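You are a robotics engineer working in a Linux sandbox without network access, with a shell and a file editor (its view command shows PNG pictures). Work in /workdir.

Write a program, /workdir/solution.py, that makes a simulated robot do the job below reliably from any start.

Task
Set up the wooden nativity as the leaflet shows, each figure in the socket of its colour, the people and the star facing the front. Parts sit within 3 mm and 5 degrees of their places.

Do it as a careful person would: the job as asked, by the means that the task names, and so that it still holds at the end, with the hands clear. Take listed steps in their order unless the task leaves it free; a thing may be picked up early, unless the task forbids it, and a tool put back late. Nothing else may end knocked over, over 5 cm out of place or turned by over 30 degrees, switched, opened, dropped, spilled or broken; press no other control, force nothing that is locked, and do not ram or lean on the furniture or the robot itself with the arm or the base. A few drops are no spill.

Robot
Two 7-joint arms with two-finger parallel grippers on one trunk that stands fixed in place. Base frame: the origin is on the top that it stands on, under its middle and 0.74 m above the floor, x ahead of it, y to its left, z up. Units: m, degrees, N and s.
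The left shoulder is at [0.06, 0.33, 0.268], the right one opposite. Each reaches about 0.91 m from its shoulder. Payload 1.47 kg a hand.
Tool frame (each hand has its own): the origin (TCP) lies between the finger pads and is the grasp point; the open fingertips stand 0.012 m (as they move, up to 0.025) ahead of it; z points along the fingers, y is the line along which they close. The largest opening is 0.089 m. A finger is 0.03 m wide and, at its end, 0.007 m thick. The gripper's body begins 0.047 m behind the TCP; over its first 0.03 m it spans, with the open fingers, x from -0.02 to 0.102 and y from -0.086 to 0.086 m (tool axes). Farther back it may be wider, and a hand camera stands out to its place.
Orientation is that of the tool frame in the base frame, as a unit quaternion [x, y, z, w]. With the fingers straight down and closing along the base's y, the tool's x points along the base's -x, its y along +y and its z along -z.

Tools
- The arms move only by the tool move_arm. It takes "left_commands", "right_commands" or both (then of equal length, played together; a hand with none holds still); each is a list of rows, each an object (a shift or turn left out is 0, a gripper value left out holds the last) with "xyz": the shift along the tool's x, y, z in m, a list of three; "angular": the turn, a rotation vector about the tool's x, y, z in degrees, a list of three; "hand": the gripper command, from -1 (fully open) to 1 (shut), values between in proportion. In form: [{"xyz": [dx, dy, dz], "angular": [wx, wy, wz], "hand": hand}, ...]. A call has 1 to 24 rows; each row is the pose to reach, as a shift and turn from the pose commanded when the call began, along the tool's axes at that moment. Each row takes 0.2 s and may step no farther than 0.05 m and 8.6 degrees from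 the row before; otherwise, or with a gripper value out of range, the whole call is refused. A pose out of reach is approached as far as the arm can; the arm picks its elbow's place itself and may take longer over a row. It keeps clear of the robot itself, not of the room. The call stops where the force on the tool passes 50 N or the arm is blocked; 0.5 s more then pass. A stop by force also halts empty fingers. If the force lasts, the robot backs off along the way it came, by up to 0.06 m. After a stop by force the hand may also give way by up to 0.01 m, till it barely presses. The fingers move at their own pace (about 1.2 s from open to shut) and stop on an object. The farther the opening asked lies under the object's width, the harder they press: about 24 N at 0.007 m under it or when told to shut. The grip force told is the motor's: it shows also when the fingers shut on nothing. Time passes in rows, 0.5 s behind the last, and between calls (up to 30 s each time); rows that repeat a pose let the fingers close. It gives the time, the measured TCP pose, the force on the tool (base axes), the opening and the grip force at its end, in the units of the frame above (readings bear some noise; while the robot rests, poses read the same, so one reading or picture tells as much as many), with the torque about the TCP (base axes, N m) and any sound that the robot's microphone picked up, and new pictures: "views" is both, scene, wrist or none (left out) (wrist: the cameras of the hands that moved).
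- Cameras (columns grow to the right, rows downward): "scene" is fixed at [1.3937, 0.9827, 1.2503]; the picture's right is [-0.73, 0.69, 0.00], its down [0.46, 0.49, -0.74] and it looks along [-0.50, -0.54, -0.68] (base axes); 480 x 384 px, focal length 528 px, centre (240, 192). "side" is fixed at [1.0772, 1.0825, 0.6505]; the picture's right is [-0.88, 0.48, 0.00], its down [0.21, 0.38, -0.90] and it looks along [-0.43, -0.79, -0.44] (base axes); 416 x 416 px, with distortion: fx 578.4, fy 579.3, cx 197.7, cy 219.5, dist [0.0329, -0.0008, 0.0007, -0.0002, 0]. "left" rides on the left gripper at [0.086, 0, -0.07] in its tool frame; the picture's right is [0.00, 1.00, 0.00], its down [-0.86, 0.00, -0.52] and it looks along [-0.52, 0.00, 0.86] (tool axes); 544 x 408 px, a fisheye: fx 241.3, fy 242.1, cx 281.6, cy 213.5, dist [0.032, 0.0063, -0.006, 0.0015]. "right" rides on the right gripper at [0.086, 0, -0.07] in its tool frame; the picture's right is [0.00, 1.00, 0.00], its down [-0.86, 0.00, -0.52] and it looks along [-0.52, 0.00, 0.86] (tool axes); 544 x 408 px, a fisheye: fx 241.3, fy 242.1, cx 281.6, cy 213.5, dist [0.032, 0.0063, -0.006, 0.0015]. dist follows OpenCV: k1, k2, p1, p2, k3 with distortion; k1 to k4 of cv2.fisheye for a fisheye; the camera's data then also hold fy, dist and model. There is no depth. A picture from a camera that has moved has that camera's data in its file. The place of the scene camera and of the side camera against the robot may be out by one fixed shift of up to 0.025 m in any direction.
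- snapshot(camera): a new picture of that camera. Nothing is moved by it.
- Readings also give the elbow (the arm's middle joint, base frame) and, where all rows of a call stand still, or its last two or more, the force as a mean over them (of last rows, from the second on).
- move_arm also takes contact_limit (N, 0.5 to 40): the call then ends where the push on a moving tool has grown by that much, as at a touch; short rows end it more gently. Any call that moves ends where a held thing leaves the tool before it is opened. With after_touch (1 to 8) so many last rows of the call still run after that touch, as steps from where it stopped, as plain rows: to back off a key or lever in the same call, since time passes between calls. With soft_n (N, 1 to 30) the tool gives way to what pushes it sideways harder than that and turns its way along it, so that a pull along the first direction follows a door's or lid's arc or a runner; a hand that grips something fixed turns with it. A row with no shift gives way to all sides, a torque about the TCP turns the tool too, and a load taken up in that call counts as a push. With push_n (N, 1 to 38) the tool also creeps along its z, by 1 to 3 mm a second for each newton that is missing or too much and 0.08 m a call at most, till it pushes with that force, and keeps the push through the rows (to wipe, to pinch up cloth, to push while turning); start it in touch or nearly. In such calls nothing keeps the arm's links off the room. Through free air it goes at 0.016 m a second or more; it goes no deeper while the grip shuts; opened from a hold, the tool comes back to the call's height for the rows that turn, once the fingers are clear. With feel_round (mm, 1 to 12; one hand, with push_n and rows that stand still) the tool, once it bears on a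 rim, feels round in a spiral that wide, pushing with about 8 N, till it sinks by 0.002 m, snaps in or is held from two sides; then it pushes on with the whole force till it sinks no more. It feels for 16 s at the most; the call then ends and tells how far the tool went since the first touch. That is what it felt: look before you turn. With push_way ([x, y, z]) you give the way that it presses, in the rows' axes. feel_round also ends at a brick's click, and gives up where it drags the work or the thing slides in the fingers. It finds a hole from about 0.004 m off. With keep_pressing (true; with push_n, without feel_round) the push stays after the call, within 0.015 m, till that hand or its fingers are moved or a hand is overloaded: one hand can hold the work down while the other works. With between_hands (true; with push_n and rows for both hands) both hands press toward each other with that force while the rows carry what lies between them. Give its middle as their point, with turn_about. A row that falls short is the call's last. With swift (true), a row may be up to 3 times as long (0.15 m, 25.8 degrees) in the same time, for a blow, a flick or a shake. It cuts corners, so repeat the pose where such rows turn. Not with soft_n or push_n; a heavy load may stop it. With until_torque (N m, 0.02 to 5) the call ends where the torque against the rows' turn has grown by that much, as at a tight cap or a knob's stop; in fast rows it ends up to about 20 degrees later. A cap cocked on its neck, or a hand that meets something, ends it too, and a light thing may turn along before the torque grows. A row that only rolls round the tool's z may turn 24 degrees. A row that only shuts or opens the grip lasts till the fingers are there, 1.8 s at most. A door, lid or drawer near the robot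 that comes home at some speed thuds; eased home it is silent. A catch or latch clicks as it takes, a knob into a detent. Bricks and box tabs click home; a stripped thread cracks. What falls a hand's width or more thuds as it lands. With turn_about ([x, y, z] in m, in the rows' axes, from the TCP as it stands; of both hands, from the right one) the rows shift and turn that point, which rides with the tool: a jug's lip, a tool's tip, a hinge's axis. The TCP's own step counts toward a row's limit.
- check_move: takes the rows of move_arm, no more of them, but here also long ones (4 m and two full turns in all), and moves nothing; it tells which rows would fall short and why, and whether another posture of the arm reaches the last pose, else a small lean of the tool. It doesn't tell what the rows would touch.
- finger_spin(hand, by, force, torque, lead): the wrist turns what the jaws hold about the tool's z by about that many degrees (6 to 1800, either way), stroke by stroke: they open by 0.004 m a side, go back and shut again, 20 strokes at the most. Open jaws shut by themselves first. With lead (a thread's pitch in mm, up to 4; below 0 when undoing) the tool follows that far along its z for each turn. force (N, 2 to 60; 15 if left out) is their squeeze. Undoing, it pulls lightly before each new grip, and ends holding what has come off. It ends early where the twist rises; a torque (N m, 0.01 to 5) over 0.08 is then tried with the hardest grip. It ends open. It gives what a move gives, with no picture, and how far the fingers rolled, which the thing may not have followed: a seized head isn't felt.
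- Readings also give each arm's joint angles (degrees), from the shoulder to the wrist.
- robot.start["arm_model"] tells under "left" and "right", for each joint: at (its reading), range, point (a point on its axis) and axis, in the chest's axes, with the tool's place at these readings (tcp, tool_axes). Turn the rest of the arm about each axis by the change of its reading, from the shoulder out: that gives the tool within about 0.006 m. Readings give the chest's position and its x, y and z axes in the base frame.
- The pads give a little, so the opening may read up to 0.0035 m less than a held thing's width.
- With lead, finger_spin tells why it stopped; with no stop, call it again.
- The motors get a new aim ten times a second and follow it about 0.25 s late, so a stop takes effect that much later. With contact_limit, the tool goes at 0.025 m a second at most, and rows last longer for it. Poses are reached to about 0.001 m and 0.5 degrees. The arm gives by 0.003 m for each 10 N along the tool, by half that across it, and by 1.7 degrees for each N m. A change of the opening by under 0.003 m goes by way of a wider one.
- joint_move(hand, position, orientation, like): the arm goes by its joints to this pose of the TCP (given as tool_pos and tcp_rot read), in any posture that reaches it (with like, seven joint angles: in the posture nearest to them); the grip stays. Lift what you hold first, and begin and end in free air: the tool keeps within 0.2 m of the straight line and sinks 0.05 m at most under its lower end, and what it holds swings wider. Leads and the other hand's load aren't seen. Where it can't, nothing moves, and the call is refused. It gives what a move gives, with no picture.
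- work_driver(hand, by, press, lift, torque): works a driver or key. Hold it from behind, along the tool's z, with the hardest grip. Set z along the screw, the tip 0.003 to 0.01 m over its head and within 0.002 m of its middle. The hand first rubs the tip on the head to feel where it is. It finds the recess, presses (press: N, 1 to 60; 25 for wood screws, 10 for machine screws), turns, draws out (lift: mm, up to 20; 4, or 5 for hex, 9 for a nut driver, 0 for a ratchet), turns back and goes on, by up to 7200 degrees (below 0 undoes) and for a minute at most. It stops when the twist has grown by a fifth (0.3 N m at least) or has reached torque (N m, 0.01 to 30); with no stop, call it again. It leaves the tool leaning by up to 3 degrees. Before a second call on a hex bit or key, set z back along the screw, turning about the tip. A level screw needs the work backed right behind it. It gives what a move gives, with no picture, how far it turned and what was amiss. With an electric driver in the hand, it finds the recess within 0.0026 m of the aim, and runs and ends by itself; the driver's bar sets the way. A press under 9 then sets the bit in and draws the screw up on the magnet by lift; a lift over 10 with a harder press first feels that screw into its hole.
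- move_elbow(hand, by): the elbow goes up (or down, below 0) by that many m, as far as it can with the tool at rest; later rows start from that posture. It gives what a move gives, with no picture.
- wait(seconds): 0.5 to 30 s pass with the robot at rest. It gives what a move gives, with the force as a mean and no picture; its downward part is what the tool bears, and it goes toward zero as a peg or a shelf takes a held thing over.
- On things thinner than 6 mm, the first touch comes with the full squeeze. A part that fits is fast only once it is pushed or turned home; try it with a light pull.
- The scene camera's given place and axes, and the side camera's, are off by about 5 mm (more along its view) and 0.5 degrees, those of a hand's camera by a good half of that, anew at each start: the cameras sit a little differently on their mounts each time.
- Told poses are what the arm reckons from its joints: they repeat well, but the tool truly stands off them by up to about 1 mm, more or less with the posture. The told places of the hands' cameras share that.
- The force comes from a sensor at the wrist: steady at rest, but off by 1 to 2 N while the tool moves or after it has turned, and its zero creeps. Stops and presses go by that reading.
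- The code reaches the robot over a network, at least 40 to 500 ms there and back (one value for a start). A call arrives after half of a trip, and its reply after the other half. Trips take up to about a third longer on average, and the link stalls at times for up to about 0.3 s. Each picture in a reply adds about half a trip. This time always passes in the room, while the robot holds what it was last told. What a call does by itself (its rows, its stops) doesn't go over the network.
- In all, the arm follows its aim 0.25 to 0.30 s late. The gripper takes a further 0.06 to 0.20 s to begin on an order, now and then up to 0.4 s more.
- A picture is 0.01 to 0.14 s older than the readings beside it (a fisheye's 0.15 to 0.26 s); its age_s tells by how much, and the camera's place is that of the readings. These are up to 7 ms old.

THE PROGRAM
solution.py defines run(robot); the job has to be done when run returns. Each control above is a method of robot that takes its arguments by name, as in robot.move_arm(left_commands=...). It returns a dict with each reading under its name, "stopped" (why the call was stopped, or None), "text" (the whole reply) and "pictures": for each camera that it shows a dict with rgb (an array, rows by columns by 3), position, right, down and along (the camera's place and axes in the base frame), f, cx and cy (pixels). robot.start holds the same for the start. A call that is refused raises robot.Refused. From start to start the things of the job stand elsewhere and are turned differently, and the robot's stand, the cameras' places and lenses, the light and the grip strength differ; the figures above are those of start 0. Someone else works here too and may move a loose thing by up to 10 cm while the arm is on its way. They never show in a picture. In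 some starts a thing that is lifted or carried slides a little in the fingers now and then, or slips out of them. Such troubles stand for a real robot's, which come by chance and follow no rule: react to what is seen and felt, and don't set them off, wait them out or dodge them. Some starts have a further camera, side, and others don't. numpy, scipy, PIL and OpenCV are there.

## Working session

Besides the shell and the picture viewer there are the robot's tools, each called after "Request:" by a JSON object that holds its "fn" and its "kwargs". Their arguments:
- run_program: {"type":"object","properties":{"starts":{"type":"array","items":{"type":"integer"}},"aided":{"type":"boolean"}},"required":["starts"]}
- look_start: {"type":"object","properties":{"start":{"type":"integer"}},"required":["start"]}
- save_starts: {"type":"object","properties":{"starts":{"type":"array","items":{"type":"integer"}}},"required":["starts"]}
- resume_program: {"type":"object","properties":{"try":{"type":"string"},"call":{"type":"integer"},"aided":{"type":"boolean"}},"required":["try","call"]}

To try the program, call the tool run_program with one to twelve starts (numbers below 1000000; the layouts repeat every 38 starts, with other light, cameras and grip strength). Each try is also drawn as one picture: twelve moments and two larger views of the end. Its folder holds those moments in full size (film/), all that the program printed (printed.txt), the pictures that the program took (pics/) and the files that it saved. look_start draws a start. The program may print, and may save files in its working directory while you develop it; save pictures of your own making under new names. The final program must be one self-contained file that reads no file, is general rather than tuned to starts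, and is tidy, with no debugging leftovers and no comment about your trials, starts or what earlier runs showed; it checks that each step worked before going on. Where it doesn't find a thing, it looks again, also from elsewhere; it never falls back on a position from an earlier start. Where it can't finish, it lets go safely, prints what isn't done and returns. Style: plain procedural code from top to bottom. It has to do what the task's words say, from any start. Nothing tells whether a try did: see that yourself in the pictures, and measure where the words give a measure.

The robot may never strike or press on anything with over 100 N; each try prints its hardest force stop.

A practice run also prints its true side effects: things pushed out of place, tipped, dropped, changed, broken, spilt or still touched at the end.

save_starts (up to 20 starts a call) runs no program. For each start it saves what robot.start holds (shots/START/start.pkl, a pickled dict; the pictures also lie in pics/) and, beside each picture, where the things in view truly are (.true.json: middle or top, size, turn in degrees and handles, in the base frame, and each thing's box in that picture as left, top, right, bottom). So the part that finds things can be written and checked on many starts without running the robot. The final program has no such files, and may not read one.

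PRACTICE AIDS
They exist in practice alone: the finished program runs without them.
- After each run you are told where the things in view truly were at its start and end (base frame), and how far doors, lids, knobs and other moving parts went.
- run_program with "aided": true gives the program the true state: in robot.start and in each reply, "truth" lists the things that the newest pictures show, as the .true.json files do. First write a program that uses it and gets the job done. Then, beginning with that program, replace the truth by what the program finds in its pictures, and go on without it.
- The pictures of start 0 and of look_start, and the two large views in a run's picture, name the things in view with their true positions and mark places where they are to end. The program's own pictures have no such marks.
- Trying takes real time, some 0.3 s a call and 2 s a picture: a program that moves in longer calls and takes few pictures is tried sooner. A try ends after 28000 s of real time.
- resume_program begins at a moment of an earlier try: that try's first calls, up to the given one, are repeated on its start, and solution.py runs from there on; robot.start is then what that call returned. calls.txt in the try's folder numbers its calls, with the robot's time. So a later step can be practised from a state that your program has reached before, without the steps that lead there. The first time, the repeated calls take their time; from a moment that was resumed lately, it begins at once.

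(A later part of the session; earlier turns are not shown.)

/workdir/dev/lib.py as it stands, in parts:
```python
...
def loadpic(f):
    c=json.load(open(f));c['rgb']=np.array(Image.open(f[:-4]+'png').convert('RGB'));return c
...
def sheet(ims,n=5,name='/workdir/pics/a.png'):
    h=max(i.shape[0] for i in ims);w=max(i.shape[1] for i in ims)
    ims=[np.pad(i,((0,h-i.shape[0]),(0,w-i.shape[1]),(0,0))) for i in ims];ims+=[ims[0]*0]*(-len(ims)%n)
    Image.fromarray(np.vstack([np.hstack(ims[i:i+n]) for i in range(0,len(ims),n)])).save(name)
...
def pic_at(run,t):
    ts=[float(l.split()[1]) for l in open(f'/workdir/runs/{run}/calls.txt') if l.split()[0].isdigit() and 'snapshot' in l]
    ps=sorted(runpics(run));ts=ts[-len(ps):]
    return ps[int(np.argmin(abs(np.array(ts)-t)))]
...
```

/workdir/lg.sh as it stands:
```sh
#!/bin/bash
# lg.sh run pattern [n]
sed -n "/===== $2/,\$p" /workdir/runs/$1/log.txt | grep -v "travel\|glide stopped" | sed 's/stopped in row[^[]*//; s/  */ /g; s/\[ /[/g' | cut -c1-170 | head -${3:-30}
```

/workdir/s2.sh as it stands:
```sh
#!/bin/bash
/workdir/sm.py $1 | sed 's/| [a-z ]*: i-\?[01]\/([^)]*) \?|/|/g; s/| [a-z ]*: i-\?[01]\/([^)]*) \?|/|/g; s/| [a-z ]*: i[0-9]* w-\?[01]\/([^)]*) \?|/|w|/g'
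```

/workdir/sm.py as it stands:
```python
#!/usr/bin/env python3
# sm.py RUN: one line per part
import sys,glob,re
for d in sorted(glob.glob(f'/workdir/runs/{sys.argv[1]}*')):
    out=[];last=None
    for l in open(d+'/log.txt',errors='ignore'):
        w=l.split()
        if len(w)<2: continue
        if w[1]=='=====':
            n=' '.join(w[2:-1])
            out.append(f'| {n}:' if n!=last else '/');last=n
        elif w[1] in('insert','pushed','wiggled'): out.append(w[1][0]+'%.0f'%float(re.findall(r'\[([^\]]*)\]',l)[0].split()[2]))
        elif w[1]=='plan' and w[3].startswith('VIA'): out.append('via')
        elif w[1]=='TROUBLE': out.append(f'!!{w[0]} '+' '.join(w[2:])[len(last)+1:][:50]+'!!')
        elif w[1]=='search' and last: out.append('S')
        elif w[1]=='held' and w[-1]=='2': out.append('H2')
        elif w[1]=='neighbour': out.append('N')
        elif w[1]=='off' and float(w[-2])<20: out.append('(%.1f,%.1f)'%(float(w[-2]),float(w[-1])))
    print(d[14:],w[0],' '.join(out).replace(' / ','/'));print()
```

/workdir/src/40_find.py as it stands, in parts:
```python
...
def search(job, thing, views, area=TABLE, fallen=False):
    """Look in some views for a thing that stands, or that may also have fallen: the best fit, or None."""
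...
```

Request:
{"fn": "run_program", "kwargs": {"starts": [180,183,184,185,186,187,188,189]}}

```text
start 180: the program ran to its end; ended at 1060 s after 649 calls; force stops 0; side effects: none; picture: runs/028_start180/film.png
truly, at the start (base frame, m): nativity plinth middle [0.513, -0.035, 0.01], turned 90.0 degrees; painted back wall middle [0.431, -0.355, 0.057], turned 90.0 degrees; little fence middle [0.481, -0.405, 0.036], turned 90.0 degrees; stable post middle [0.455, -0.465, 0.066], turned 90.0 degrees; little fence middle [0.481, -0.305, 0.036], turned 90.0 degrees; stable post middle [0.455, -0.245, 0.066], turned 90.0 degrees; straw roof middle [0.618, -0.355, 0.031], turned 90.0 degrees; flowered gable middle [0.473, -0.566, 0.027], turned 138.0 degrees; gilt star middle [0.531, -0.255, 0.03], turned 90.0 degrees; mother figure middle [0.513, 0.27, 0.042], turned 90.0 degrees; father figure middle [0.471, 0.342, 0.042], turned -161.0 degrees; angel figure middle [0.452, 0.195, 0.042], turned 90.0 degrees; red king figure middle [0.528, 0.329, 0.042], turned 74.0 degrees; green king figure middle [0.453, 0.27, 0.042], turned 90.0 degrees; purple king figure middle [0.513, 0.195, 0.042], turned 90.0 degrees; llama figure middle [0.573, 0.347, 0.044], turned 90.0 degrees
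truly, at the end (base frame, m): nativity plinth middle [0.513, -0.034, 0.01], turned 90.0 degrees; painted back wall middle [0.435, -0.035, 0.057], turned 90.0 degrees; little fence middle [0.435, 0.086, 0.036], turned 90.0 degrees; stable post middle [0.506, 0.038, 0.066], turned 98.0 degrees; little fence middle [0.436, -0.155, 0.036], turned 90.0 degrees; stable post middle [0.505, -0.106, 0.066], turned 79.0 degrees; straw roof middle [0.618, -0.355, 0.031], turned 90.0 degrees; flowered gable middle [0.473, -0.566, 0.027], turned 138.0 degrees; gilt star middle [0.531, -0.255, 0.03], turned 90.0 degrees; mother figure middle [0.474, -0.076, 0.042], turned 91.0 degrees; father figure middle [0.453, 0.195, 0.042], turned -47.0 degrees; angel figure middle [0.569, -0.083, 0.042], turned 90.0 degrees; red king figure middle [0.57, 0.005, 0.042], turned 89.0 degrees; green king figure middle [0.57, 0.05, 0.042], turned 89.0 degrees; purple king figure middle [0.569, 0.095, 0.042], turned 90.0 degrees; llama figure middle [0.57, -0.151, 0.044], turned 90.0 degrees
father: stopped (left hand): the held thing left the tool; the commanded pose is now the measured one
father: there is no grip for it
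father: there is no grip for it
father: there is no grip for it
father: there is no grip for it
father: there is no grip for it
Not done: father, roof, gable, star

start 183: the program ran to its end; ended at 1562 s after 786 calls; force stops 0; side effects: none; picture: runs/028_start183/film.png
truly, at the start (base frame, m): nativity plinth middle [0.558, -0.052, 0.01], turned -1.0 degrees; painted back wall middle [0.44, -0.318, 0.057], turned 92.0 degrees; little fence middle [0.492, -0.366, 0.036], turned 92.0 degrees; stable post middle [0.469, -0.427, 0.066], turned 92.0 degrees; little fence middle [0.488, -0.266, 0.036], turned 92.0 degrees; stable post middle [0.459, -0.207, 0.066], turned 92.0 degrees; straw roof middle [0.627, -0.31, 0.031], turned 92.0 degrees; flowered gable middle [0.541, -0.344, 0.035], turned 92.0 degrees; gilt star middle [0.525, -0.2, 0.03], turned 64.0 degrees; mother figure middle [0.513, 0.32, 0.042], turned 90.0 degrees; father figure middle [0.453, 0.395, 0.042], turned 90.0 degrees; angel figure middle [0.452, 0.245, 0.042], turned 90.0 degrees; red king figure middle [0.506, 0.414, 0.042], turned 25.0 degrees; green king figure middle [0.453, 0.32, 0.042], turned 90.0 degrees; purple king figure middle [0.513, 0.245, 0.042], turned 90.0 degrees; llama figure middle [0.573, 0.397, 0.044], turned 90.0 degrees
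truly, at the end (base frame, m): nativity plinth middle [0.559, -0.053, 0.01], turned -1.0 degrees; painted back wall middle [0.56, 0.025, 0.057], turned -1.0 degrees; little fence middle [0.68, 0.024, 0.036], turned 179.0 degrees; stable post middle [0.486, -0.043, 0.066], turned 94.0 degrees; little fence middle [0.438, 0.027, 0.036], turned -1.0 degrees; stable post middle [0.631, -0.046, 0.066], turned 92.0 degrees; straw roof middle [0.56, -0.01, 0.109], turned -1.0 degrees; flowered gable middle [0.559, -0.044, 0.139], turned -1.0 degrees; gilt star middle [0.559, -0.044, 0.176], turned -1.0 degrees; mother figure middle [0.518, -0.012, 0.042], turned -1.0 degrees; father figure middle [0.6, -0.013, 0.042], turned -1.0 degrees; angel figure middle [0.51, -0.107, 0.042], turned 0.0 degrees; red king figure middle [0.598, -0.109, 0.042], turned -1.0 degrees; green king figure middle [0.643, -0.11, 0.042], turned -1.0 degrees; purple king figure middle [0.688, -0.11, 0.042], turned -1.0 degrees; llama figure middle [0.442, -0.107, 0.044], turned -1.0 degrees
manger: the fingers did not get hold of it
The nativity is set up.

start 184: the program ran to its end; ended at 964 s after 602 calls; force stops 0; side effects: none; picture: runs/028_start184/film.png
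truly, at the start (base frame, m): nativity plinth middle [0.492, 0.009, 0.01], turned 87.0 degrees; painted back wall middle [0.44, -0.315, 0.057], turned 89.0 degrees; little fence middle [0.49, -0.365, 0.036], turned 89.0 degrees; stable post middle [0.463, -0.425, 0.066], turned 89.0 degrees; little fence middle [0.491, -0.265, 0.036], turned 89.0 degrees; stable post middle [0.466, -0.205, 0.066], turned 89.0 degrees; straw roof middle [0.627, -0.317, 0.031], turned 89.0 degrees; flowered gable middle [0.333, -0.334, 0.027], turned 50.0 degrees; gilt star middle [0.542, -0.216, 0.03], turned 89.0 degrees; mother figure middle [0.513, 0.32, 0.042], turned 90.0 degrees; father figure middle [0.433, 0.415, 0.042], turned -98.0 degrees; angel figure middle [0.452, 0.245, 0.042], turned 90.0 degrees; red king figure middle [0.513, 0.395, 0.042], turned 90.0 degrees; green king figure middle [0.453, 0.32, 0.042], turned 90.0 degrees; purple king figure middle [0.513, 0.245, 0.042], turned 90.0 degrees; llama figure middle [0.573, 0.397, 0.044], turned 90.0 degrees
truly, at the end (base frame, m): nativity plinth middle [0.492, 0.01, 0.01], turned 87.0 degrees; painted back wall middle [0.414, 0.014, 0.057], turned 87.0 degrees; little fence middle [0.421, 0.135, 0.036], turned 87.0 degrees; stable post middle [0.481, -0.061, 0.066], turned 97.0 degrees; little fence middle [0.408, -0.106, 0.036], turned 87.0 degrees; stable post middle [0.489, 0.082, 0.066], turned 90.0 degrees; straw roof middle [0.453, 0.012, 0.109], turned 87.0 degrees; flowered gable middle [0.485, 0.01, 0.139], turned 87.0 degrees; gilt star middle [0.484, 0.011, 0.176], turned 87.0 degrees; mother figure middle [0.45, -0.029, 0.042], turned 87.0 degrees; father figure middle [0.454, 0.053, 0.042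], turned 85.0 degrees; angel figure middle [0.545, -0.041, 0.042], turned 87.0 degrees; red king figure middle [0.551, 0.046, 0.042], turned 86.0 degrees; green king figure middle [0.553, 0.092, 0.042], turned 87.0 degrees; purple king figure middle [0.556, 0.137, 0.042], turned 87.0 degrees; llama figure middle [0.542, -0.11, 0.044], turned 87.0 degrees
The nativity is set up.

start 185: the program ran to its end; ended at 1292 s after 759 calls; force stops 0; side effects: none; picture: runs/028_start185/film.png
truly, at the start (base frame, m): nativity plinth middle [0.513, 0.065, 0.01], turned 90.0 degrees; painted back wall middle [0.442, -0.257, 0.057], turned 91.0 degrees; little fence middle [0.494, -0.306, 0.036], turned 91.0 degrees; stable post middle [0.469, -0.367, 0.066], turned 91.0 degrees; little fence middle [0.491, -0.206, 0.036], turned 91.0 degrees; stable post middle [0.464, -0.147, 0.066], turned 91.0 degrees; straw roof middle [0.629, -0.253, 0.031], turned 91.0 degrees; flowered gable middle [0.354, -0.225, 0.027], turned 84.0 degrees; gilt star middle [0.54, -0.155, 0.03], turned 91.0 degrees; mother figure middle [0.513, 0.37, 0.042], turned 90.0 degrees; father figure middle [0.453, 0.445, 0.042], turned 90.0 degrees; angel figure middle [0.452, 0.295, 0.042], turned 90.0 degrees; red king figure middle [0.508, 0.431, 0.042], turned -158.0 degrees; green king figure middle [0.453, 0.37, 0.042], turned 90.0 degrees; purple king figure middle [0.513, 0.295, 0.042], turned 90.0 degrees; llama figure middle [0.573, 0.447, 0.044], turned 90.0 degrees
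truly, at the end (base frame, m): nativity plinth middle [0.513, 0.065, 0.01], turned 90.0 degrees; painted back wall middle [0.4, -0.258, 0.038], turned 91.0 degrees; little fence middle [0.436, 0.186, 0.036], turned 90.0 degrees; stable post middle [0.506, -0.007, 0.066], turned 101.0 degrees; little fence middle [0.435, -0.056, 0.036], turned 90.0 degrees; stable post middle [0.505, 0.136, 0.066], turned 77.0 degrees; straw roof middle [0.628, -0.253, 0.031], turned 91.0 degrees; flowered gable middle [0.353, -0.225, 0.027], turned 84.0 degrees; gilt star middle [0.538, -0.155, 0.03], turned 91.0 degrees; mother figure middle [0.474, 0.024, 0.042], turned 91.0 degrees; father figure middle [0.473, 0.106, 0.042], turned 91.0 degrees; angel figure middle [0.569, 0.017, 0.042], turned 90.0 degrees; red king figure middle [0.57, 0.105, 0.042], turned 89.0 degrees; green king figure middle [0.57, 0.15, 0.042], turned 91.0 degrees; purple king figure middle [0.57, 0.194, 0.042], turned 90.0 degrees; llama figure middle [0.569, -0.052, 0.044], turned 90.0 degrees
wall: stopped (right hand): the held thing left the tool; the commanded pose is now the measured one
wall: it is not to be seen
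wall: there is no grip for it
wall: there is no grip for it
wall: there is no grip for it
llama: it met something
wall: it is not to be seen
Not done: wall, roof, gable, star

start 186: the program ran to its end; ended at 1268 s after 812 calls; force stops 0; side effects: none; picture: runs/028_start186/film.png
truly, at the start (base frame, m): nativity plinth middle [0.513, -0.035, 0.01], turned 90.0 degrees; painted back wall middle [0.431, -0.355, 0.057], turned 90.0 degrees; little fence middle [0.481, -0.405, 0.036], turned 90.0 degrees; stable post middle [0.455, -0.465, 0.066], turned 90.0 degrees; little fence middle [0.481, -0.305, 0.036], turned 90.0 degrees; stable post middle [0.455, -0.245, 0.066], turned 90.0 degrees; straw roof middle [0.618, -0.355, 0.031], turned 90.0 degrees; flowered gable middle [0.333, -0.309, 0.031], turned 23.0 degrees; gilt star middle [0.531, -0.255, 0.03], turned 90.0 degrees; mother figure middle [0.513, 0.27, 0.042], turned 90.0 degrees; father figure middle [0.456, 0.327, 0.042], turned 143.0 degrees; angel figure middle [0.452, 0.195, 0.042], turned 90.0 degrees; red king figure middle [0.513, 0.345, 0.042], turned 90.0 degrees; green king figure middle [0.453, 0.27, 0.042], turned 90.0 degrees; purple king figure middle [0.513, 0.195, 0.042], turned 90.0 degrees; llama figure middle [0.573, 0.347, 0.044], turned 90.0 degrees
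truly, at the end (base frame, m): nativity plinth middle [0.513, -0.035, 0.01], turned 90.0 degrees; painted back wall middle [0.435, -0.035, 0.057], turned 90.0 degrees; little fence middle [0.435, 0.086, 0.036], turned 90.0 degrees; stable post middle [0.506, 0.036, 0.066], turned 104.0 degrees; little fence middle [0.435, -0.157, 0.036], turned 90.0 degrees; stable post middle [0.506, -0.107, 0.066], turned 87.0 degrees; straw roof middle [0.474, -0.035, 0.109], turned 90.0 degrees; flowered gable middle [0.506, -0.035, 0.139], turned 90.0 degrees; gilt star middle [0.506, -0.035, 0.176], turned 90.0 degrees; mother figure middle [0.473, -0.076, 0.042], turned 90.0 degrees; father figure middle [0.473, 0.005, 0.042], turned 90.0 degrees; angel figure middle [0.569, -0.084, 0.042], turned 93.0 degrees; red king figure middle [0.57, 0.004, 0.042], turned 90.0 degrees; green king figure middle [0.569, 0.05, 0.042], turned 89.0 degrees; purple king figure middle [0.57, 0.094, 0.042], turned 90.0 degrees; llama figure middle [0.569, -0.152, 0.044], turned 90.0 degrees
star: stopped (right hand): the held thing left the tool; the commanded pose is now the measured one
llama: stopped (left hand): the held thing left the tool; the commanded pose is now the measured one
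angel: stopped (left hand): the held thing left the tool; the commanded pose is now the measured one
The nativity is set up.

start 187: the program ran to its end; ended at 1043 s after 689 calls; force stops 0; side effects: none; picture: runs/028_start187/film.png
truly, at the start (base frame, m): nativity plinth middle [0.513, -0.035, 0.01], turned 90.0 degrees; painted back wall middle [0.431, -0.355, 0.057], turned 90.0 degrees; little fence middle [0.481, -0.405, 0.036], turned 90.0 degrees; stable post middle [0.455, -0.465, 0.066], turned 90.0 degrees; little fence middle [0.481, -0.305, 0.036], turned 90.0 degrees; stable post middle [0.455, -0.245, 0.066], turned 90.0 degrees; straw roof middle [0.618, -0.355, 0.031], turned 90.0 degrees; flowered gable middle [0.371, -0.366, 0.027], turned -107.0 degrees; gilt star middle [0.531, -0.255, 0.03], turned 90.0 degrees; mother figure middle [0.495, 0.269, 0.042], turned 90.0 degrees; father figure middle [0.434, 0.344, 0.042], turned 90.0 degrees; angel figure middle [0.434, 0.194, 0.042], turned 90.0 degrees; red king figure middle [0.482, 0.355, 0.042], turned -104.0 degrees; green king figure middle [0.435, 0.269, 0.042], turned 90.0 degrees; purple king figure middle [0.495, 0.194, 0.042], turned 90.0 degrees; llama figure middle [0.554, 0.346, 0.044], turned 90.0 degrees
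truly, at the end (base frame, m): nativity plinth middle [0.514, -0.035, 0.01], turned 90.0 degrees; painted back wall middle [0.436, -0.035, 0.057], turned 90.0 degrees; little fence middle [0.435, 0.086, 0.036], turned 90.0 degrees; stable post middle [0.506, 0.037, 0.066], turned 83.0 degrees; little fence middle [0.437, -0.156, 0.036], turned 90.0 degrees; stable post middle [0.507, -0.107, 0.066], turned 97.0 degrees; straw roof middle [0.474, -0.035, 0.109], turned 90.0 degrees; flowered gable middle [0.507, -0.035, 0.139], turned 90.0 degrees; gilt star middle [0.506, -0.034, 0.176], turned 90.0 degrees; mother figure middle [0.475, -0.077, 0.042], turned 90.0 degrees; father figure middle [0.474, 0.005, 0.042], turned 91.0 degrees; angel figure middle [0.57, -0.083, 0.042], turned 91.0 degrees; red king figure middle [0.571, 0.004, 0.042], turned 91.0 degrees; green king figure middle [0.57, 0.05, 0.042], turned 91.0 degrees; purple king figure middle [0.57, 0.095, 0.042], turned 90.0 degrees; llama figure middle [0.571, -0.152, 0.044], turned 90.0 degrees
The nativity is set up.

start 188: the program ran to its end; ended at 1044 s after 702 calls; force stops 0; side effects: none; picture: runs/028_start188/film.png
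truly, at the start (base frame, m): nativity plinth middle [0.513, -0.035, 0.01], turned 90.0 degrees; painted back wall middle [0.425, -0.355, 0.057], turned 90.0 degrees; little fence middle [0.475, -0.405, 0.036], turned 90.0 degrees; stable post middle [0.449, -0.465, 0.066], turned 90.0 degrees; little fence middle [0.475, -0.305, 0.036], turned 90.0 degrees; stable post middle [0.448, -0.245, 0.066], turned 90.0 degrees; straw roof middle [0.612, -0.354, 0.031], turned 90.0 degrees; flowered gable middle [0.375, -0.354, 0.027], turned -90.0 degrees; gilt star middle [0.525, -0.254, 0.03], turned 90.0 degrees; mother figure middle [0.513, 0.27, 0.042], turned 90.0 degrees; father figure middle [0.453, 0.345, 0.042], turned 90.0 degrees; angel figure middle [0.452, 0.195, 0.042], turned 90.0 degrees; red king figure middle [0.513, 0.345, 0.042], turned 90.0 degrees; green king figure middle [0.453, 0.27, 0.042], turned 90.0 degrees; purple king figure middle [0.513, 0.195, 0.042], turned 90.0 degrees; llama figure middle [0.573, 0.347, 0.044], turned 90.0 degrees
truly, at the end (base frame, m): nativity plinth middle [0.513, -0.035, 0.01], turned 90.0 degrees; painted back wall middle [0.435, -0.035, 0.057], turned 90.0 degrees; little fence middle [0.435, 0.086, 0.036], turned 90.0 degrees; stable post middle [0.505, 0.037, 0.066], turned 91.0 degrees; little fence middle [0.435, -0.156, 0.036], turned 90.0 degrees; stable post middle [0.506, -0.107, 0.066], turned 97.0 degrees; straw roof middle [0.473, -0.035, 0.109], turned 90.0 degrees; flowered gable middle [0.506, -0.036, 0.139], turned 90.0 degrees; gilt star middle [0.505, -0.036, 0.176], turned 90.0 degrees; mother figure middle [0.473, -0.076, 0.042], turned 90.0 degrees; father figure middle [0.473, 0.005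, 0.042], turned 90.0 degrees; angel figure middle [0.569, -0.083, 0.042], turned 91.0 degrees; red king figure middle [0.569, 0.005, 0.042], turned 90.0 degrees; green king figure middle [0.57, 0.051, 0.042], turned 91.0 degrees; purple king figure middle [0.569, 0.096, 0.042], turned 90.0 degrees; llama figure middle [0.57, -0.151, 0.044], turned 90.0 degrees
The nativity is set up.

start 189: the program ran to its end; ended at 1283 s after 830 calls; force stops 0; side effects: none; picture: runs/028_start189/film.png
truly, at the start (base frame, m): nativity plinth middle [0.513, -0.035, 0.01], turned 90.0 degrees; painted back wall middle [0.444, -0.352, 0.057], turned 90.0 degrees; little fence middle [0.494, -0.402, 0.036], turned 90.0 degrees; stable post middle [0.467, -0.462, 0.066], turned 90.0 degrees; little fence middle [0.494, -0.302, 0.036], turned 90.0 degrees; stable post middle [0.469, -0.242, 0.066], turned 90.0 degrees; straw roof middle [0.631, -0.353, 0.031], turned 90.0 degrees; flowered gable middle [0.286, -0.337, 0.027], turned 161.0 degrees; gilt star middle [0.552, -0.264, 0.03], turned 145.0 degrees; mother figure middle [0.513, 0.27, 0.042], turned 90.0 degrees; father figure middle [0.453, 0.345, 0.042], turned 90.0 degrees; angel figure middle [0.452, 0.195, 0.042], turned 90.0 degrees; red king figure middle [0.513, 0.345, 0.042], turned 90.0 degrees; green king figure middle [0.453, 0.27, 0.042], turned 90.0 degrees; purple king figure middle [0.513, 0.195, 0.042], turned 90.0 degrees; llama figure middle [0.573, 0.347, 0.044], turned 90.0 degrees
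truly, at the end (base frame, m): nativity plinth middle [0.513, -0.035, 0.01], turned 90.0 degrees; painted back wall middle [0.435, -0.035, 0.057], turned 90.0 degrees; little fence middle [0.436, 0.087, 0.036], turned 90.0 degrees; stable post middle [0.505, 0.037, 0.066], turned 83.0 degrees; little fence middle [0.435, -0.156, 0.036], turned 90.0 degrees; stable post middle [0.505, -0.107, 0.066], turned 98.0 degrees; straw roof middle [0.473, -0.035, 0.109], turned 90.0 degrees; flowered gable middle [0.506, -0.036, 0.139], turned 90.0 degrees; gilt star middle [0.506, -0.035, 0.176], turned -90.0 degrees; mother figure middle [0.474, -0.076, 0.042], turned 90.0 degrees; father figure middle [0.473, 0.006, 0.042], turned 90.0 degrees; angel figure middle [0.569, -0.083, 0.042], turned 90.0 degrees; red king figure middle [0.57, 0.005, 0.042], turned 89.0 degrees; green king figure middle [0.57, 0.05, 0.042], turned 91.0 degrees; purple king figure middle [0.569, 0.094, 0.042], turned 90.0 degrees; llama figure middle [0.57, -0.152, 0.044], turned 90.0 degrees
gable: it is no longer where it was
gable: the fingers did not get hold of it
gable: the fingers did not get hold of it
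The nativity is set up.
```

```bash
cd /workdir; ./lg.sh 028_start180 "father 0" 50; echo; ./lg.sh 028_start185 "wall 0" 32
```

```text
 234.6 ===== father 0
 242.6 see father [0.53 -0.49 -0. ] [-0. 0. -1.46] sup 0.81 235 plain 37.3 rival 0.39
 242.6 off father 334.42 110.21
 242.6 plan left final 24.2 [-0. -0. 42.91] [0. 0. -1.] [-0.97 0.26 0. ] 2 2.67727 [0. 0.39]
 249.7 see father [-0.51 0.16 -0. ] [0. 0. 32.74] sup 0.66 165 plain 0.21 rival 0.46
 255.3 shut 23.6 0.78 -0.39 [0.1 0.2 0.1]
 257.9 lifted 23.6 [0.2 0.3 -0.2]
 261.1 TROUBLE father stopped (left hand): the held thing left the tool; the commanded pose is now the measured one
 261.1 ===== father 1
 266.5 plinth [-0.31 -1.59 0.24 0.02 0.03 0.02] 0.87 577
 266.5 see father [3.45 -1.1 -0. ] [0.23 -0.46 121.12] sup 0.08 128 plain 1.11 rival 0.08
 273.5 plinth [-0.42 -0.11 -0.19 0.1 0.01 -0.04] 0.87 441
 277.0 plinth [0.3 0.33 0.4 -0.01 0.04 0.03] 0.86 590
 280.5 plinth [-0.02 0.16 -0.3 0.1 0.11 -0.02] 0.88 495
 280.5 free [619.71 12.4 147.29] 71.91 0.18 -2548.17 | standing 0.12 -370.99
 280.5 search father [619.71 12.4 147.29] -163.3 71.91 sup 0.18 148.8 col -0.35 plain 0.74
 299.4 free [481.25 281.47 20.55] 92.85 0.71 5208.93 | standing 0.25 286.62
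 299.4 search father [481.25 281.47 20.55] -38.09 92.85 sup 0.71 443.85 col 1.84 plain 0.05
 316.1 free [481.34 281.25 20.37] 92.13 0.67 4709.97 | standing 0.68 4746.48
 316.1 search father [481.35 281.25 20.36] 144.43 92.07 sup 0.68 374.45 col 1.99 plain 1.61
 316.1 off father 276.95 93.35
 316.1 TROUBLE father there is no grip for it
 316.1 ===== father 2
 340.0 free [481.09 281.4 20.5 ] 92.16 0.73 5813.81 | standing 0.73 5843.06
 340.0 search father [481.1 281.39 20.5 ] -37.57 92.16 sup 0.73 328.25 col 2.13 plain 0.92
 340.0 off father 277.09 131.64
 340.0 TROUBLE father there is no grip for it
 340.0 ===== father 3
 361.3 free [481.27 281.11 20.3 ] 92.12 0.68 4739.32 | standing 0.72 5029.88
 361.3 search father [481.29 281.15 20.28] -37.85 92.2 sup 0.72 314.8 col 2.14 plain 0.35
 361.3 off father 276.85 131.61
 361.3 TROUBLE father there is no grip for it
 361.3 ===== father 4
 382.2 free [481.12 281.36 20.44] 92.42 0.66 4573.26 | standing 0.67 4595.44
 382.2 search father [481.12 281.37 20.45] 145.08 92.47 sup 0.67 357.5 col 2.0 plain 3.54
 382.2 off father 277.07 93.4
 382.2 TROUBLE father there is no grip for it
 382.2 ===== ox 0
 393.1 off ox 360.8 0.11
 393.1 plan left final 14 [-1. -0. 46.97] [0. 0. -1.] [-1. 0. 0.] 2 4.4788523 [1.97 0. ]
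 399.9 see ox [0.3 0.2 -0. ] [0. -0. -0.98] sup 0.69 153 plain inf rival 0.66
 405.5 shut 14.1 -0.84 0.47 [-0.3 0.1 0.2]
 408.1 lifted 14.1 [-0.1 -0.3 0. ]
 411.5 plinth [0.18 -0.04 0.51 0.05 -0.02 -0.01] 0.83 265
 411.5 held [0.41 -0.12 0.09 -0. -0.02 0. ] 0.66 75 | slid [0.17 -0.1 1.11] [-0. 1.57 0. ] 0.73 1
 416.6 plinth [-0.41 0.15 0.15 0.02 0.07 0.07] 0.81 235
 416.6 held [0.13 -0.18 0.02 -0. 0.02 0. ] 0.67 76 | slid [-0.37 -0.16 1.07] [-0. 0.41 0. ] 0.7 1
 419.7 insert 0 [0.14 -0.55 10.89] [0.04 0.01 -0.03] [0. 0.6 -0.1]
 423.2 wiggled [0.17 -0.96 -0. ] [0.2 -0.47 -0.19] [-0.2 1.2 2.4]
 427.2 ===== ox 1

 386.9 ===== wall 0
 388.7 off wall 322.52 1.51
 388.7 plan right final 8 [0. 0. 92.78] [0. -0. -1.] [1. 0. 0.] 2 2.1256924 [0. 0.]
 397.2 see wall [0.01 -1.05 -0. ] [0. 0. -0.24] sup 0.71 215 plain inf rival 0.69
 403.8 shut 8.0 -0.01 0.38 [0.3 0. 0. ]
 406.9 lifted 0.0 [-0.2 0.1 -0.2]
 408.0 TROUBLE wall stopped (right hand): the held thing left the tool; the commanded pose is now the measured one
 408.0 ===== wall 1
 413.0 see wall [3.97 -0.83 -0. ] [-0. -0. -0.17] sup 0.16 531 plain inf rival 0.18
 428.0 free [439.59 -258.17 28.7 ] 168.93 0.56 2458.21 | standing 0.26 641.32
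 428.0 search wall [439.59 -258.17 28.7 ] 91.31 168.93 sup 0.56 287.35 col 0.54 plain inf
 453.0 free [307.5 -146.51 141.45] 107.68 0.57 1821.24 | standing 0.25 671.42
 453.0 search wall [307.5 -146.51 141.45] 157.28 107.68 sup 0.57 212.65 col 0.21 plain inf
 473.1 free [190.22 93.76 191.62] 77.88 0.33 -180.79 | standing 0.22 252.05
 473.1 search wall [190.22 93.76 191.62] -69.98 77.88 sup 0.33 287.45 col -0.12 plain inf
 494.5 free [206.67 -124.66 155.21] 155.68 0.3 710.77 | standing 0.32 327.02
 494.5 search wall [206.67 -124.66 155.21] 99.32 155.68 sup 0.3 243.35 col 0.26 plain inf
 519.6 free [462.05 -560.57 3.55] 98.43 0.4 4215.17 | standing 0.33 418.32
 519.6 search wall [462.05 -560.57 3.55] -0.97 98.43 sup 0.4 694.65 col 0.38 plain inf
 519.6 TROUBLE wall it is not to be seen
 519.6 ===== wall 2
 539.8 free [438.69 -257.73 21.86] 151.92 0.56 2277.62 | standing 0.41 497.48
 539.8 search wall [231.73 -60.46 8. ] -89.68 0.0 sup 0.41 263.95 col 0.24 plain inf
 558.9 free [284.13 -161.95 266.9 ] 96.95 0.3 2065.47 | standing 0.25 1364.75
 558.9 search wall [284.13 -161.95 266.9 ] 90.89 96.95 sup 0.3 206.0 col 0.17 plain inf
 584.7 free [257.15 -153. 113.84] 112.88 0.38 3290.08 | standing 0.26 1244.0
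 584.7 search wall [257.15 -153. 113.84] -88.36 112.88 sup 0.38 399.9 col 0.59 plain inf
 611.0 free [185.88 -212.18 5.43] 90.05 0.7 6686.37 | standing 0.27 1341.45
 611.0 search wall [185.88 -212.18 5.43] -174.67 90.05 sup 0.7 197.05 col 1.08 plain inf
 632.8 free [324.93 -18.02 142.95] 53.21 0.25 2820.4 | standing 0.76 1100.58
 632.8 search wall [187.05 -212.34 4.06] -174.36 89.47 sup 0.76 70.4 col 0.29 plain inf
 632.8 off wall 372.56 121.77
```

```bash
cd /workdir && ./s2.sh 028 | grep -v "start180\|start185" | cut -c1-700
```

```text
028_start183 1558.7 | manger: !!158.7 the fingers did not get hold of it!!/S S H2 i10 w3 w-1/(0.4,0.5) | father: i11 w-0/(1.1,8.0) i1/(0.9,1.0) | donkey: i12 w12 w12 H2 i2 w2 w2 p2 w2/(0.8,1.8) | wall: H2 i9 w-0/(2.0,0.5) |w| roof: via i21/i0/(1.8,0.8) |w| green king: via i2/i1/(0.7,0.7) | purple king: i1/(1.0,1.3)

028_start184 961.8 |w| donkey: i11 w0/(0.7,1.6) | wall: i11 w3 w0/(1.5,0.8) |w| right fence: i11 w1/(0.8,0.4) | gable: i1/(1.2,0.2) |w| red king: i11 w8 w0/(1.3,1.0) | purple king: i0/(0.8,0.5)


028_start186 1265.3 | baby: i3 w3 w3 H2 i6 w1/(0.7,2.6) | mother: i0/(1.1,8.0) i-0/(1.4,0.3) |w| wall: i9 w-0/(1.1,0.6) |w| gable: S H2 i-0/(0.8,1.0) | star: !!763.3 stopped (right hand): the held thing left the tool!!/i0/(0.5,1.2) | llama: !!818.8 stopped (left hand): the held thing left the tool;!!/i10 w-0/(0.5,1.3) | angel: !!879.9 stopped (left hand): the held thing left the tool;!!/S S S via H2 i0/i2 w2 w1/(0.9,12.4) i12 w10 w10 H2 i0/(0.6,2.6) |w| purple king: i0/(1.3,0.5)

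028_start187 1040.7 |w| baby: i-0/(0.3,4.8) i4 w4 w-1/(0.6,0.5) | father: i0/(1.1,176.4) i1/(0.6,1.2) |w| wall: i11 w1/(1.6,1.1) | left fence: i13 w13 w6 p1/(1.0,0.6) |w| star: i1/(0.7,3.6) |w| purple king: i-0/(1.7,0.6)

028_start188 1041.2 |w| donkey: i10 w-0/(0.8,1.9) | wall: H2 i-0/(1.6,1.0) | left fence: i14 w14 w14 H2 i0/(1.0,0.7) | roof: i0/(0.9,1.4) | llama: via i1/i12 w1/(0.9,0.3) | angel: i10 w-0/(0.6,3.4) i1/(0.7,0.8) | purple king: i-0/(1.2,0.5)

028_start189 1280.2 | manger: S H2 i0/(0.1,0.6) |w| donkey: i11 w-0/(0.7,1.4) | wall: i11 w3 w0/(1.6,0.8) | right post: i0/(0.3,0.1) | gable: S !!755.1 it is no longer where it was!!/S !!834.4 the fingers did not get hold of it!!/S !!868.6 the fingers did not get hold of it!!/S S S S i0/(0.8,0.6) |w| green king: i10 w-1/(2.0,1.5) | purple king: i0/(1.6,0.1)
```

```bash
cd /workdir && cat dev/z.py; cat > /tmp/a.py <<'E'
exec(open('/workdir/dev/lib.py').read())
ims=[]
for run,ts in (('028_start180',(306,311,316)),('028_start185',(413,418,423,428)),('028_start189',(770,800))):
    for t in ts:
        c,h,f=pic_at(run,t);ims.append(loadpic(f)['rgb'][::-1,::-1])
sheet(ims,3)
E
timeout 300 python3 /tmp/a.py
```

```text
exec(open('/workdir/dev/lib.py').read())
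# z.py RUN part t1 t2 ... : zoomed pictures at these log times, plain and with the pose believed afterwards
run,name=sys.argv[1:3];S=states_of(run);top=[];bot=[]
st=pickle.load(open(f'/workdir/runs/{run}/first.pkl','rb'))
for t in map(float,sys.argv[3:]):
    i=[i for i,s in enumerate(S) if abs(s['time']-t)<.06][0]
    job=newjob(None,0);job.arms={h:make_arm(st,h) for h in HANDS};take_readings(job,st);restore(job,S[i])
    v=views_at(run,job);p=job.things[name]
    big=Record(cloud=p.shape.middle+(p.shape.cloud-p.shape.middle)*1.7)
    try: e=expected_edges(v,p.shape,p.pose,in_the_way(job,p));e.trust=np.ones(len(e.points))
    except IndexError: continue
    a=overlay(v,big,p.pose,e,300,dots=False);cv2.putText(a,str(t),(3,15),0,.5,(255,255,0),1);top.append(a);bot.append(overlay(v,big,p.pose,e,300))
sheet(top+bot,len(top))
```

View /workdir/pics/a.png

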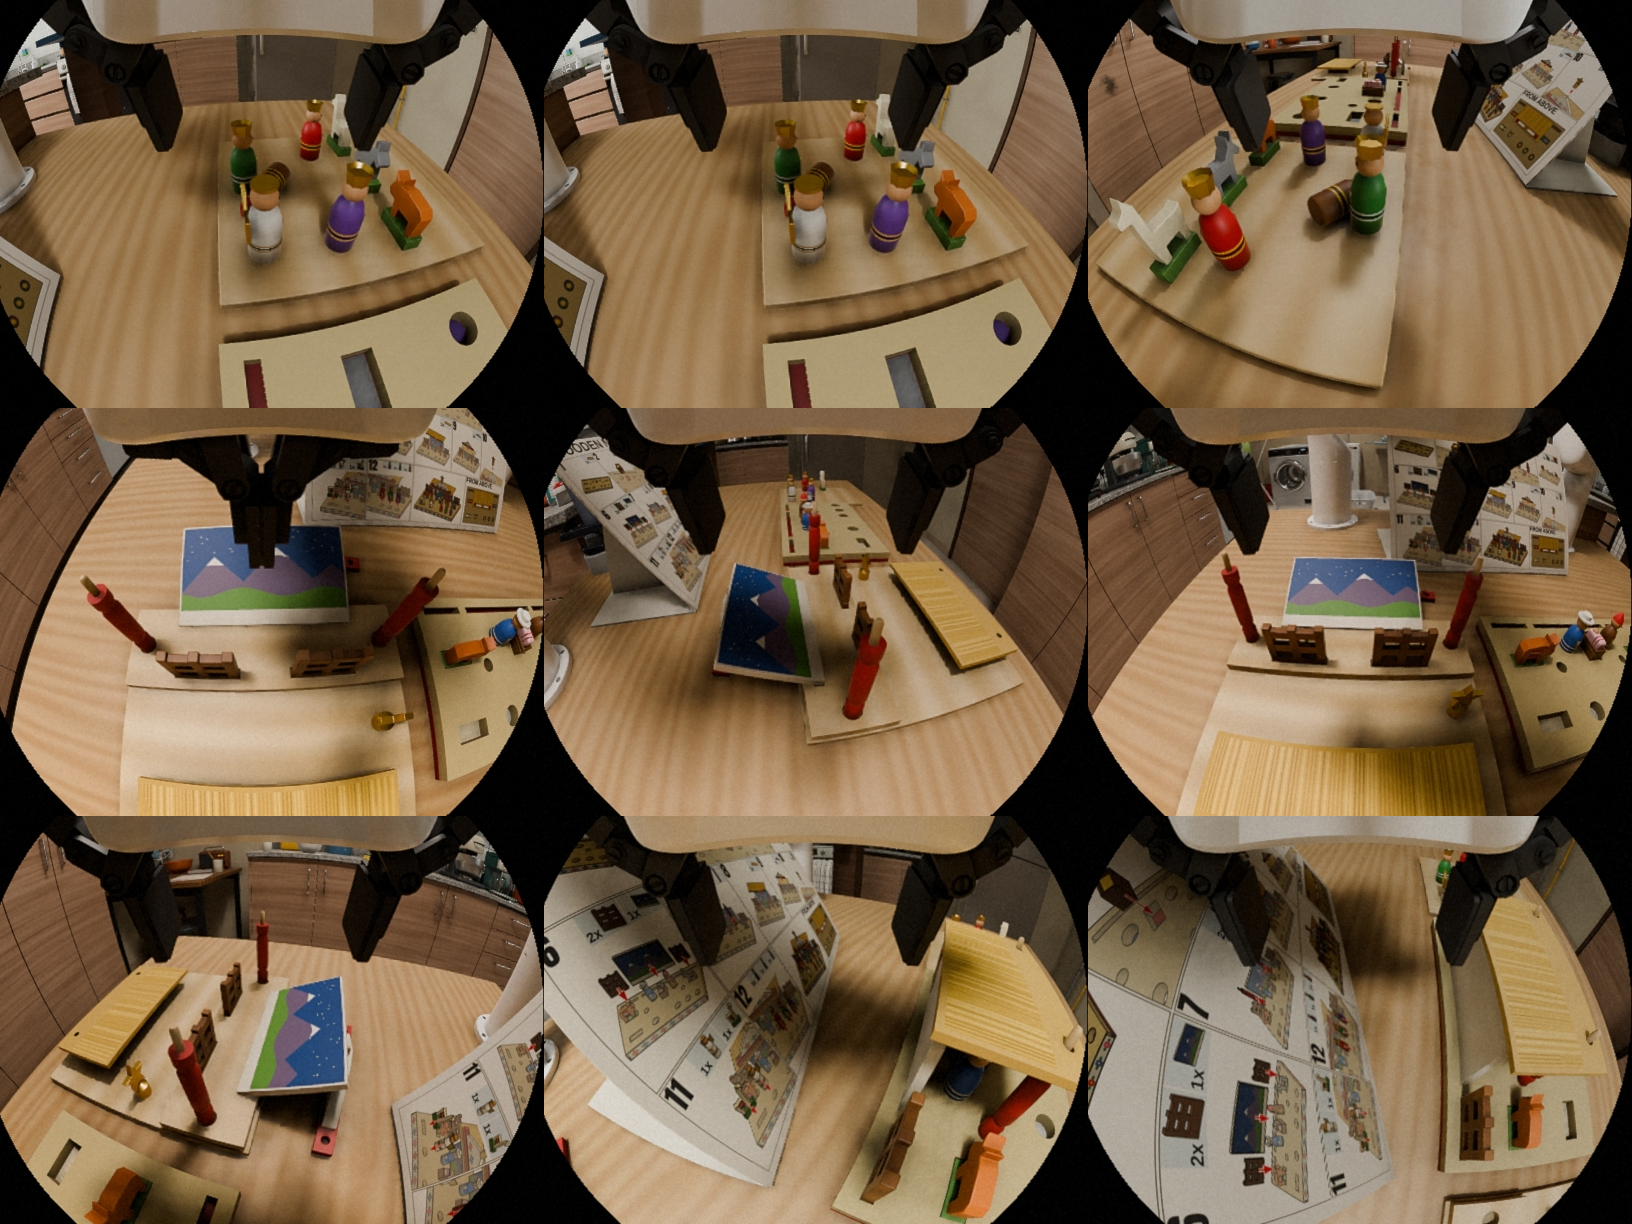

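```bash
cd /workdir && cat > /tmp/p.py <<'E'
import glob,re,collections
tot=0
for f in sorted(glob.glob('/workdir/runs/0[12]*/log.txt')):
    L=open(f).read().splitlines();n=sum(' shut ' in l for l in L)
    if n<10: continue
    ev=[];t0=0;sl=0
    for l in L:
        if ' shut ' in l: t0=float(l.split()[0])
        if 'TROUBLE' in l and re.search('left the tool|slipped|did not come up|it met|too far',l): ev.append((' '.join(l.split()[2:4]).replace(' stopped',''),round(float(l.split()[0])-t0)))
    tot+=1
    if ev: print(f[14:-8],n,ev)
print(tot)
E
python3 /tmp/p.py; sed -n '1,141p' src/40_find.py
```

```text
013_start2 20 [('llama it', 11)]
015_start44 23 [('baby it', 12)]
015_start46 11 [('left post', 4), ('left post', 8)]
017_start59 30 [('manger it', 6), ('llama it', 21), ('llama it', 8), ('llama it', 8), ('llama it', 8), ('llama it', 14)]
017_start67 43 [('left fence', 5), ('red king', 10)]
017_start90 24 [('baby the', 6), ('baby the', 7)]
020_start46 22 [('green king', 3)]
020_start67 24 [('star the', 4)]
023_start164 21 [('father', 4)]
025_start167 25 [('father it', 4), ('llama', 5)]
025_start171 22 [('purple king', 6)]
027_start177 21 [('manger it', 17), ('wall', 4)]
027_start208 21 [('right post', 10), ('red king', 4)]
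028_start180 17 [('father', 6)]
028_start185 17 [('wall', 4), ('llama it', 26)]
028_start186 25 [('star', 3), ('llama', 3), ('angel', 6)]
46
# ---------------------------------------------------------------- finding things

def in_the_way(job, thing):
    """What can hide a thing, as (shape, pose): the other known things, and the hand that holds it."""
    return ([(other.shape, other.pose) for other in job.things.values() if other is not thing and other.pose is not None]
            + [(hand_shape(arm.grip.width), arm.tool) for arm in job.arms.values() if arm.load is thing])


def depth_picture(view, others):
    """For each pixel: the distance to the known thing that it shows, and that thing's number."""
    depths = np.where(view.clear, 2000, 0).astype(np.float32)
    owners = np.full(depths.shape, -1, np.int8)
    for number, (shape, pose) in enumerate(others):
        points = moved(pose, shape.skin.points)
        pixels = project(view, points)
        seen = look_up(view.clear, pixels)
        is_slab = shape.high[2] < 30 and shape.radius > 150
        if seen.any() and not is_slab:
            distances = np.linalg.norm(points[seen] - view.pose[:3, 3], axis=1)
            spots = np.full(depths.shape, 2000, np.float32)
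            np.minimum.at(spots, nearest_pixels(spots, pixels[seen]), distances)
            spread = np.sqrt(shape.skin.area / len(points)) * view.focal[0] / np.median(distances)
            spots = cv2.erode(spots, np.ones((2 * round(0.7 * spread) + 1,) * 2))
            owners[spots < depths] = number
            depths = np.minimum(depths, spots)
    return depths, owners


def colour_clues(shape, view, others):
    """A view with the odds for each of a shape's paints, as against the ground and the known things."""
    shares, used = paint_shares(), np.unique(shape.skin.paints)
    grounds = [number for number in map(PAINTS.index, GROUNDS) if number not in used]
    anything, likes = shares.mean(0)[view.tints] + 1e-6, shares[grounds][:, view.tints]
    nearby = [cv2.blur(share, (61, 61)) + 0.01 for share in likes / (likes.sum(0) + anything)]
    wanted = (0.8 * shares[used] + 0.15 * shares[used].mean(0))[:, view.tints]
    odds = np.log(0.25 + wanted / ((likes * nearby).sum(0) + 0.6 * anything))
    depths, owners = depth_picture(view, others)
    width = int(90 * view.focal[0] / view.pose[2, 3])
    for paint, picture in zip(used, odds):
        if shape.radius < 92:
            picture -= np.maximum(cv2.blur(picture, (width, width)) + 0.5, 0)
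        explained = np.array([paint in other.skin.paints for other, _ in others] + [False])[owners]
        picture[explained & (picture > 0)] = 0
    return Record(view=view, odds=odds, depths=depths, lines=view.lines * (owners < 0))


def colour_score(shape, poses, clues, count):
    """For each pose: how strongly the colours speak for the shape there, and how many pixels it covers."""
    skin, turns = shape.skin, poses[:, :3, :3].swapaxes(1, 2)
    points, normals = skin.points[:count] @ turns + poses[:, None, :3, 3], skin.normals[:count] @ turns
    paints, score, covered = np.unique(skin.paints, return_inverse=True)[1][:count], 0, 0
    for clue in clues:
        rays, pixels = clue.view.pose[:3, 3] - points, nearest_pixels(clue.depths, project(clue.view, points))
        distances = np.sqrt(np.einsum("ijk,ijk->ij", rays, rays))
        areas = np.maximum(np.einsum("ijk,ijk->ij", rays, normals), 0) / distances ** 3
        areas *= (distances < clue.depths[pixels] - 4) * (clue.view.focal[0] ** 2 * skin.area / len(paints))
        score = score + (areas * clue.odds[(paints, *pixels)]).sum(1)
        covered = covered + areas.sum(1)
    return score, covered


def line_score(shape, poses, clues, count):
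    """For each pose: how well the lines in the pictures run along the shape's sharp and painted edges."""
    edges, turns = shape.edges, poses[:, :3, :3].swapaxes(1, 2)
    run = np.cumsum(edges.lengths * (edges.sharp | edges.flat))
    chosen = np.searchsorted(run, (np.arange(count) + 0.5) * run[-1] / count)
    points, ways = edges.points[chosen] @ turns + poses[:, None, :3, 3], edges.ways[chosen] @ turns
    normals, score = [shape.normals[faces] @ turns for faces in edges.faces[chosen].T], 0
    for clue in clues:
        front, back = (np.einsum("ijk,ijk->ij", clue.view.pose[:3, 3] - points, sides) > 0 for sides in normals)
        pixels = project(clue.view, points)
        along = (project(clue.view, points + ways) - pixels) @ (1, 1j) + 1e-6
        lines = (look_up(clue.lines, pixels) * along.conj() / along).real
        score += (lines * abs(along) * (front | back)).sum(1) * run[-1] / count
    return score


def as_poses(rotations, positions=0):
    poses = np.tile(np.eye(4), (len(rotations), 1, 1))
    poses[:, :3, :3], poses[:, :3, 3] = rotations.as_matrix(), positions
    return poses


def likely_poses(job, thing, clues, area, fallen):
    """A few poses in an area that the pictures speak for: standing ones, or else any at all.

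    Guesses begin with one point of the skin at a spot where the views agree on its paint, and the
    best of them are bred for some rounds.
    """
    shape, random, room = thing.shape, job.random, surroundings(job, thing)
    flips = Rotation.create_group("O" if fallen else "C2")
    freedom = np.array([fallen, fallen, 1])

    def levels(spots):
        return np.where(random.random(len(spots)) < 0.5, thing.level, ground(room, spots, rim=0))

    def scores(poses, samples, with_lines):
        return np.concatenate([colour_score(shape, batch, clues, samples)[0]
                               + (3 * line_score(shape, batch, clues, samples) if with_lines else 0)
                               for batch in np.array_split(poses, len(poses) * samples // 15000 + 1)])

    x0, x1, y0, y1 = area
    count = int((x1 - x0) * (y1 - y0) / (2 if fallen else 6)) + 20000
    anchors = random.integers(0, len(shape.skin.points), count)
    spots = random.uniform((x0, y0, 0), (x1, y1, 0), (count, 3))
    spots[:, 2] = levels(spots) + (random.exponential(25, count) if fallen else shape.skin.points[anchors, 2])
    paints, heat = np.unique(shape.skin.paints, return_inverse=True)[1][anchors], np.zeros(count)
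    for clue in clues:
        pixels = nearest_pixels(clue.depths, project(clue.view, spots))
        in_front = np.linalg.norm(spots - clue.view.pose[:3, 3], axis=1) < clue.depths[pixels] - 4
        heat += clue.odds[(paints, *pixels)] * in_front
    hottest = np.argsort(-heat)[:count // 12]
    cells = np.c_[spots[hottest] // (shape.radius / 8), paints[hottest]]
    hottest = np.repeat(hottest[np.sort(np.unique(cells, axis=0, return_index=True)[1])[:500]], 50 if fallen else 15)
    count = len(hottest)
    poses = as_poses(Rotation.from_rotvec(random.uniform(-np.pi, np.pi, (count, 1)) * UP)
                     * Rotation.from_rotvec(random.normal(0, 0.5, (count, 3)) * random.random((count, 1)) * fallen)
                     * flips[random.integers(0, len(flips), count)])
    poses[:, :3, 3] = spots[hottest] - (poses[:, :3, :3] @ shape.skin.points[anchors[hottest], :, None])[..., 0]

    step, detail = min(shape.radius / 3, 9 + shape.radius / 20), 1 + int(shape.radius / 70)
    pivot = shift(*shape.middle * (1, 1, fallen))
    rounds = [(25, 70, 1), (50, 25, 0.6), (80, 14, 0.35), (120, 9, 0.2), (200, 7, 0.1)]
    for samples, kept, scatter in sorted(rounds * (1 + fallen)) + [(300, 5, 0)]:
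        poses, best = poses[np.argsort(-scores(poses, samples * detail, scatter < 1))] @ pivot, []
        while len(poses) and len(best) < kept * (1 + fallen):
            best.append(poses[0])
            poses = poses[(np.linalg.norm(poses[:, :3, 3] - poses[0, :3, 3], axis=1) > step)
                          | (np.linalg.norm(poses[:, :3, :3] - poses[0, :3, :3], axis=(1, 2)) > 1.2)]
        children = np.repeat(best, 24, axis=0)
        turns, shifts = random.normal(0, scatter, (2, len(children), 3))
        turns = Rotation.from_rotvec(turns * freedom * 25 / detail / (1 + fallen), degrees=True)
        children[:, :3, :3] = turns.as_matrix() @ children[:, :3, :3]
        children[:, :3, 3] += shifts * step * ((0.45, 0.45, 0.45) if fallen else (0.7, 0.7, 0))
        children[::5] = children[::5] @ as_poses(flips[random.integers(1, len(flips), len(children[::5]))])
        if not fallen:
            children[::3, 2, 3] = levels(children[::3, :3, 3])
        poses = np.r_[best, children] @ inverse(pivot)
    return poses[:len(best)]
```

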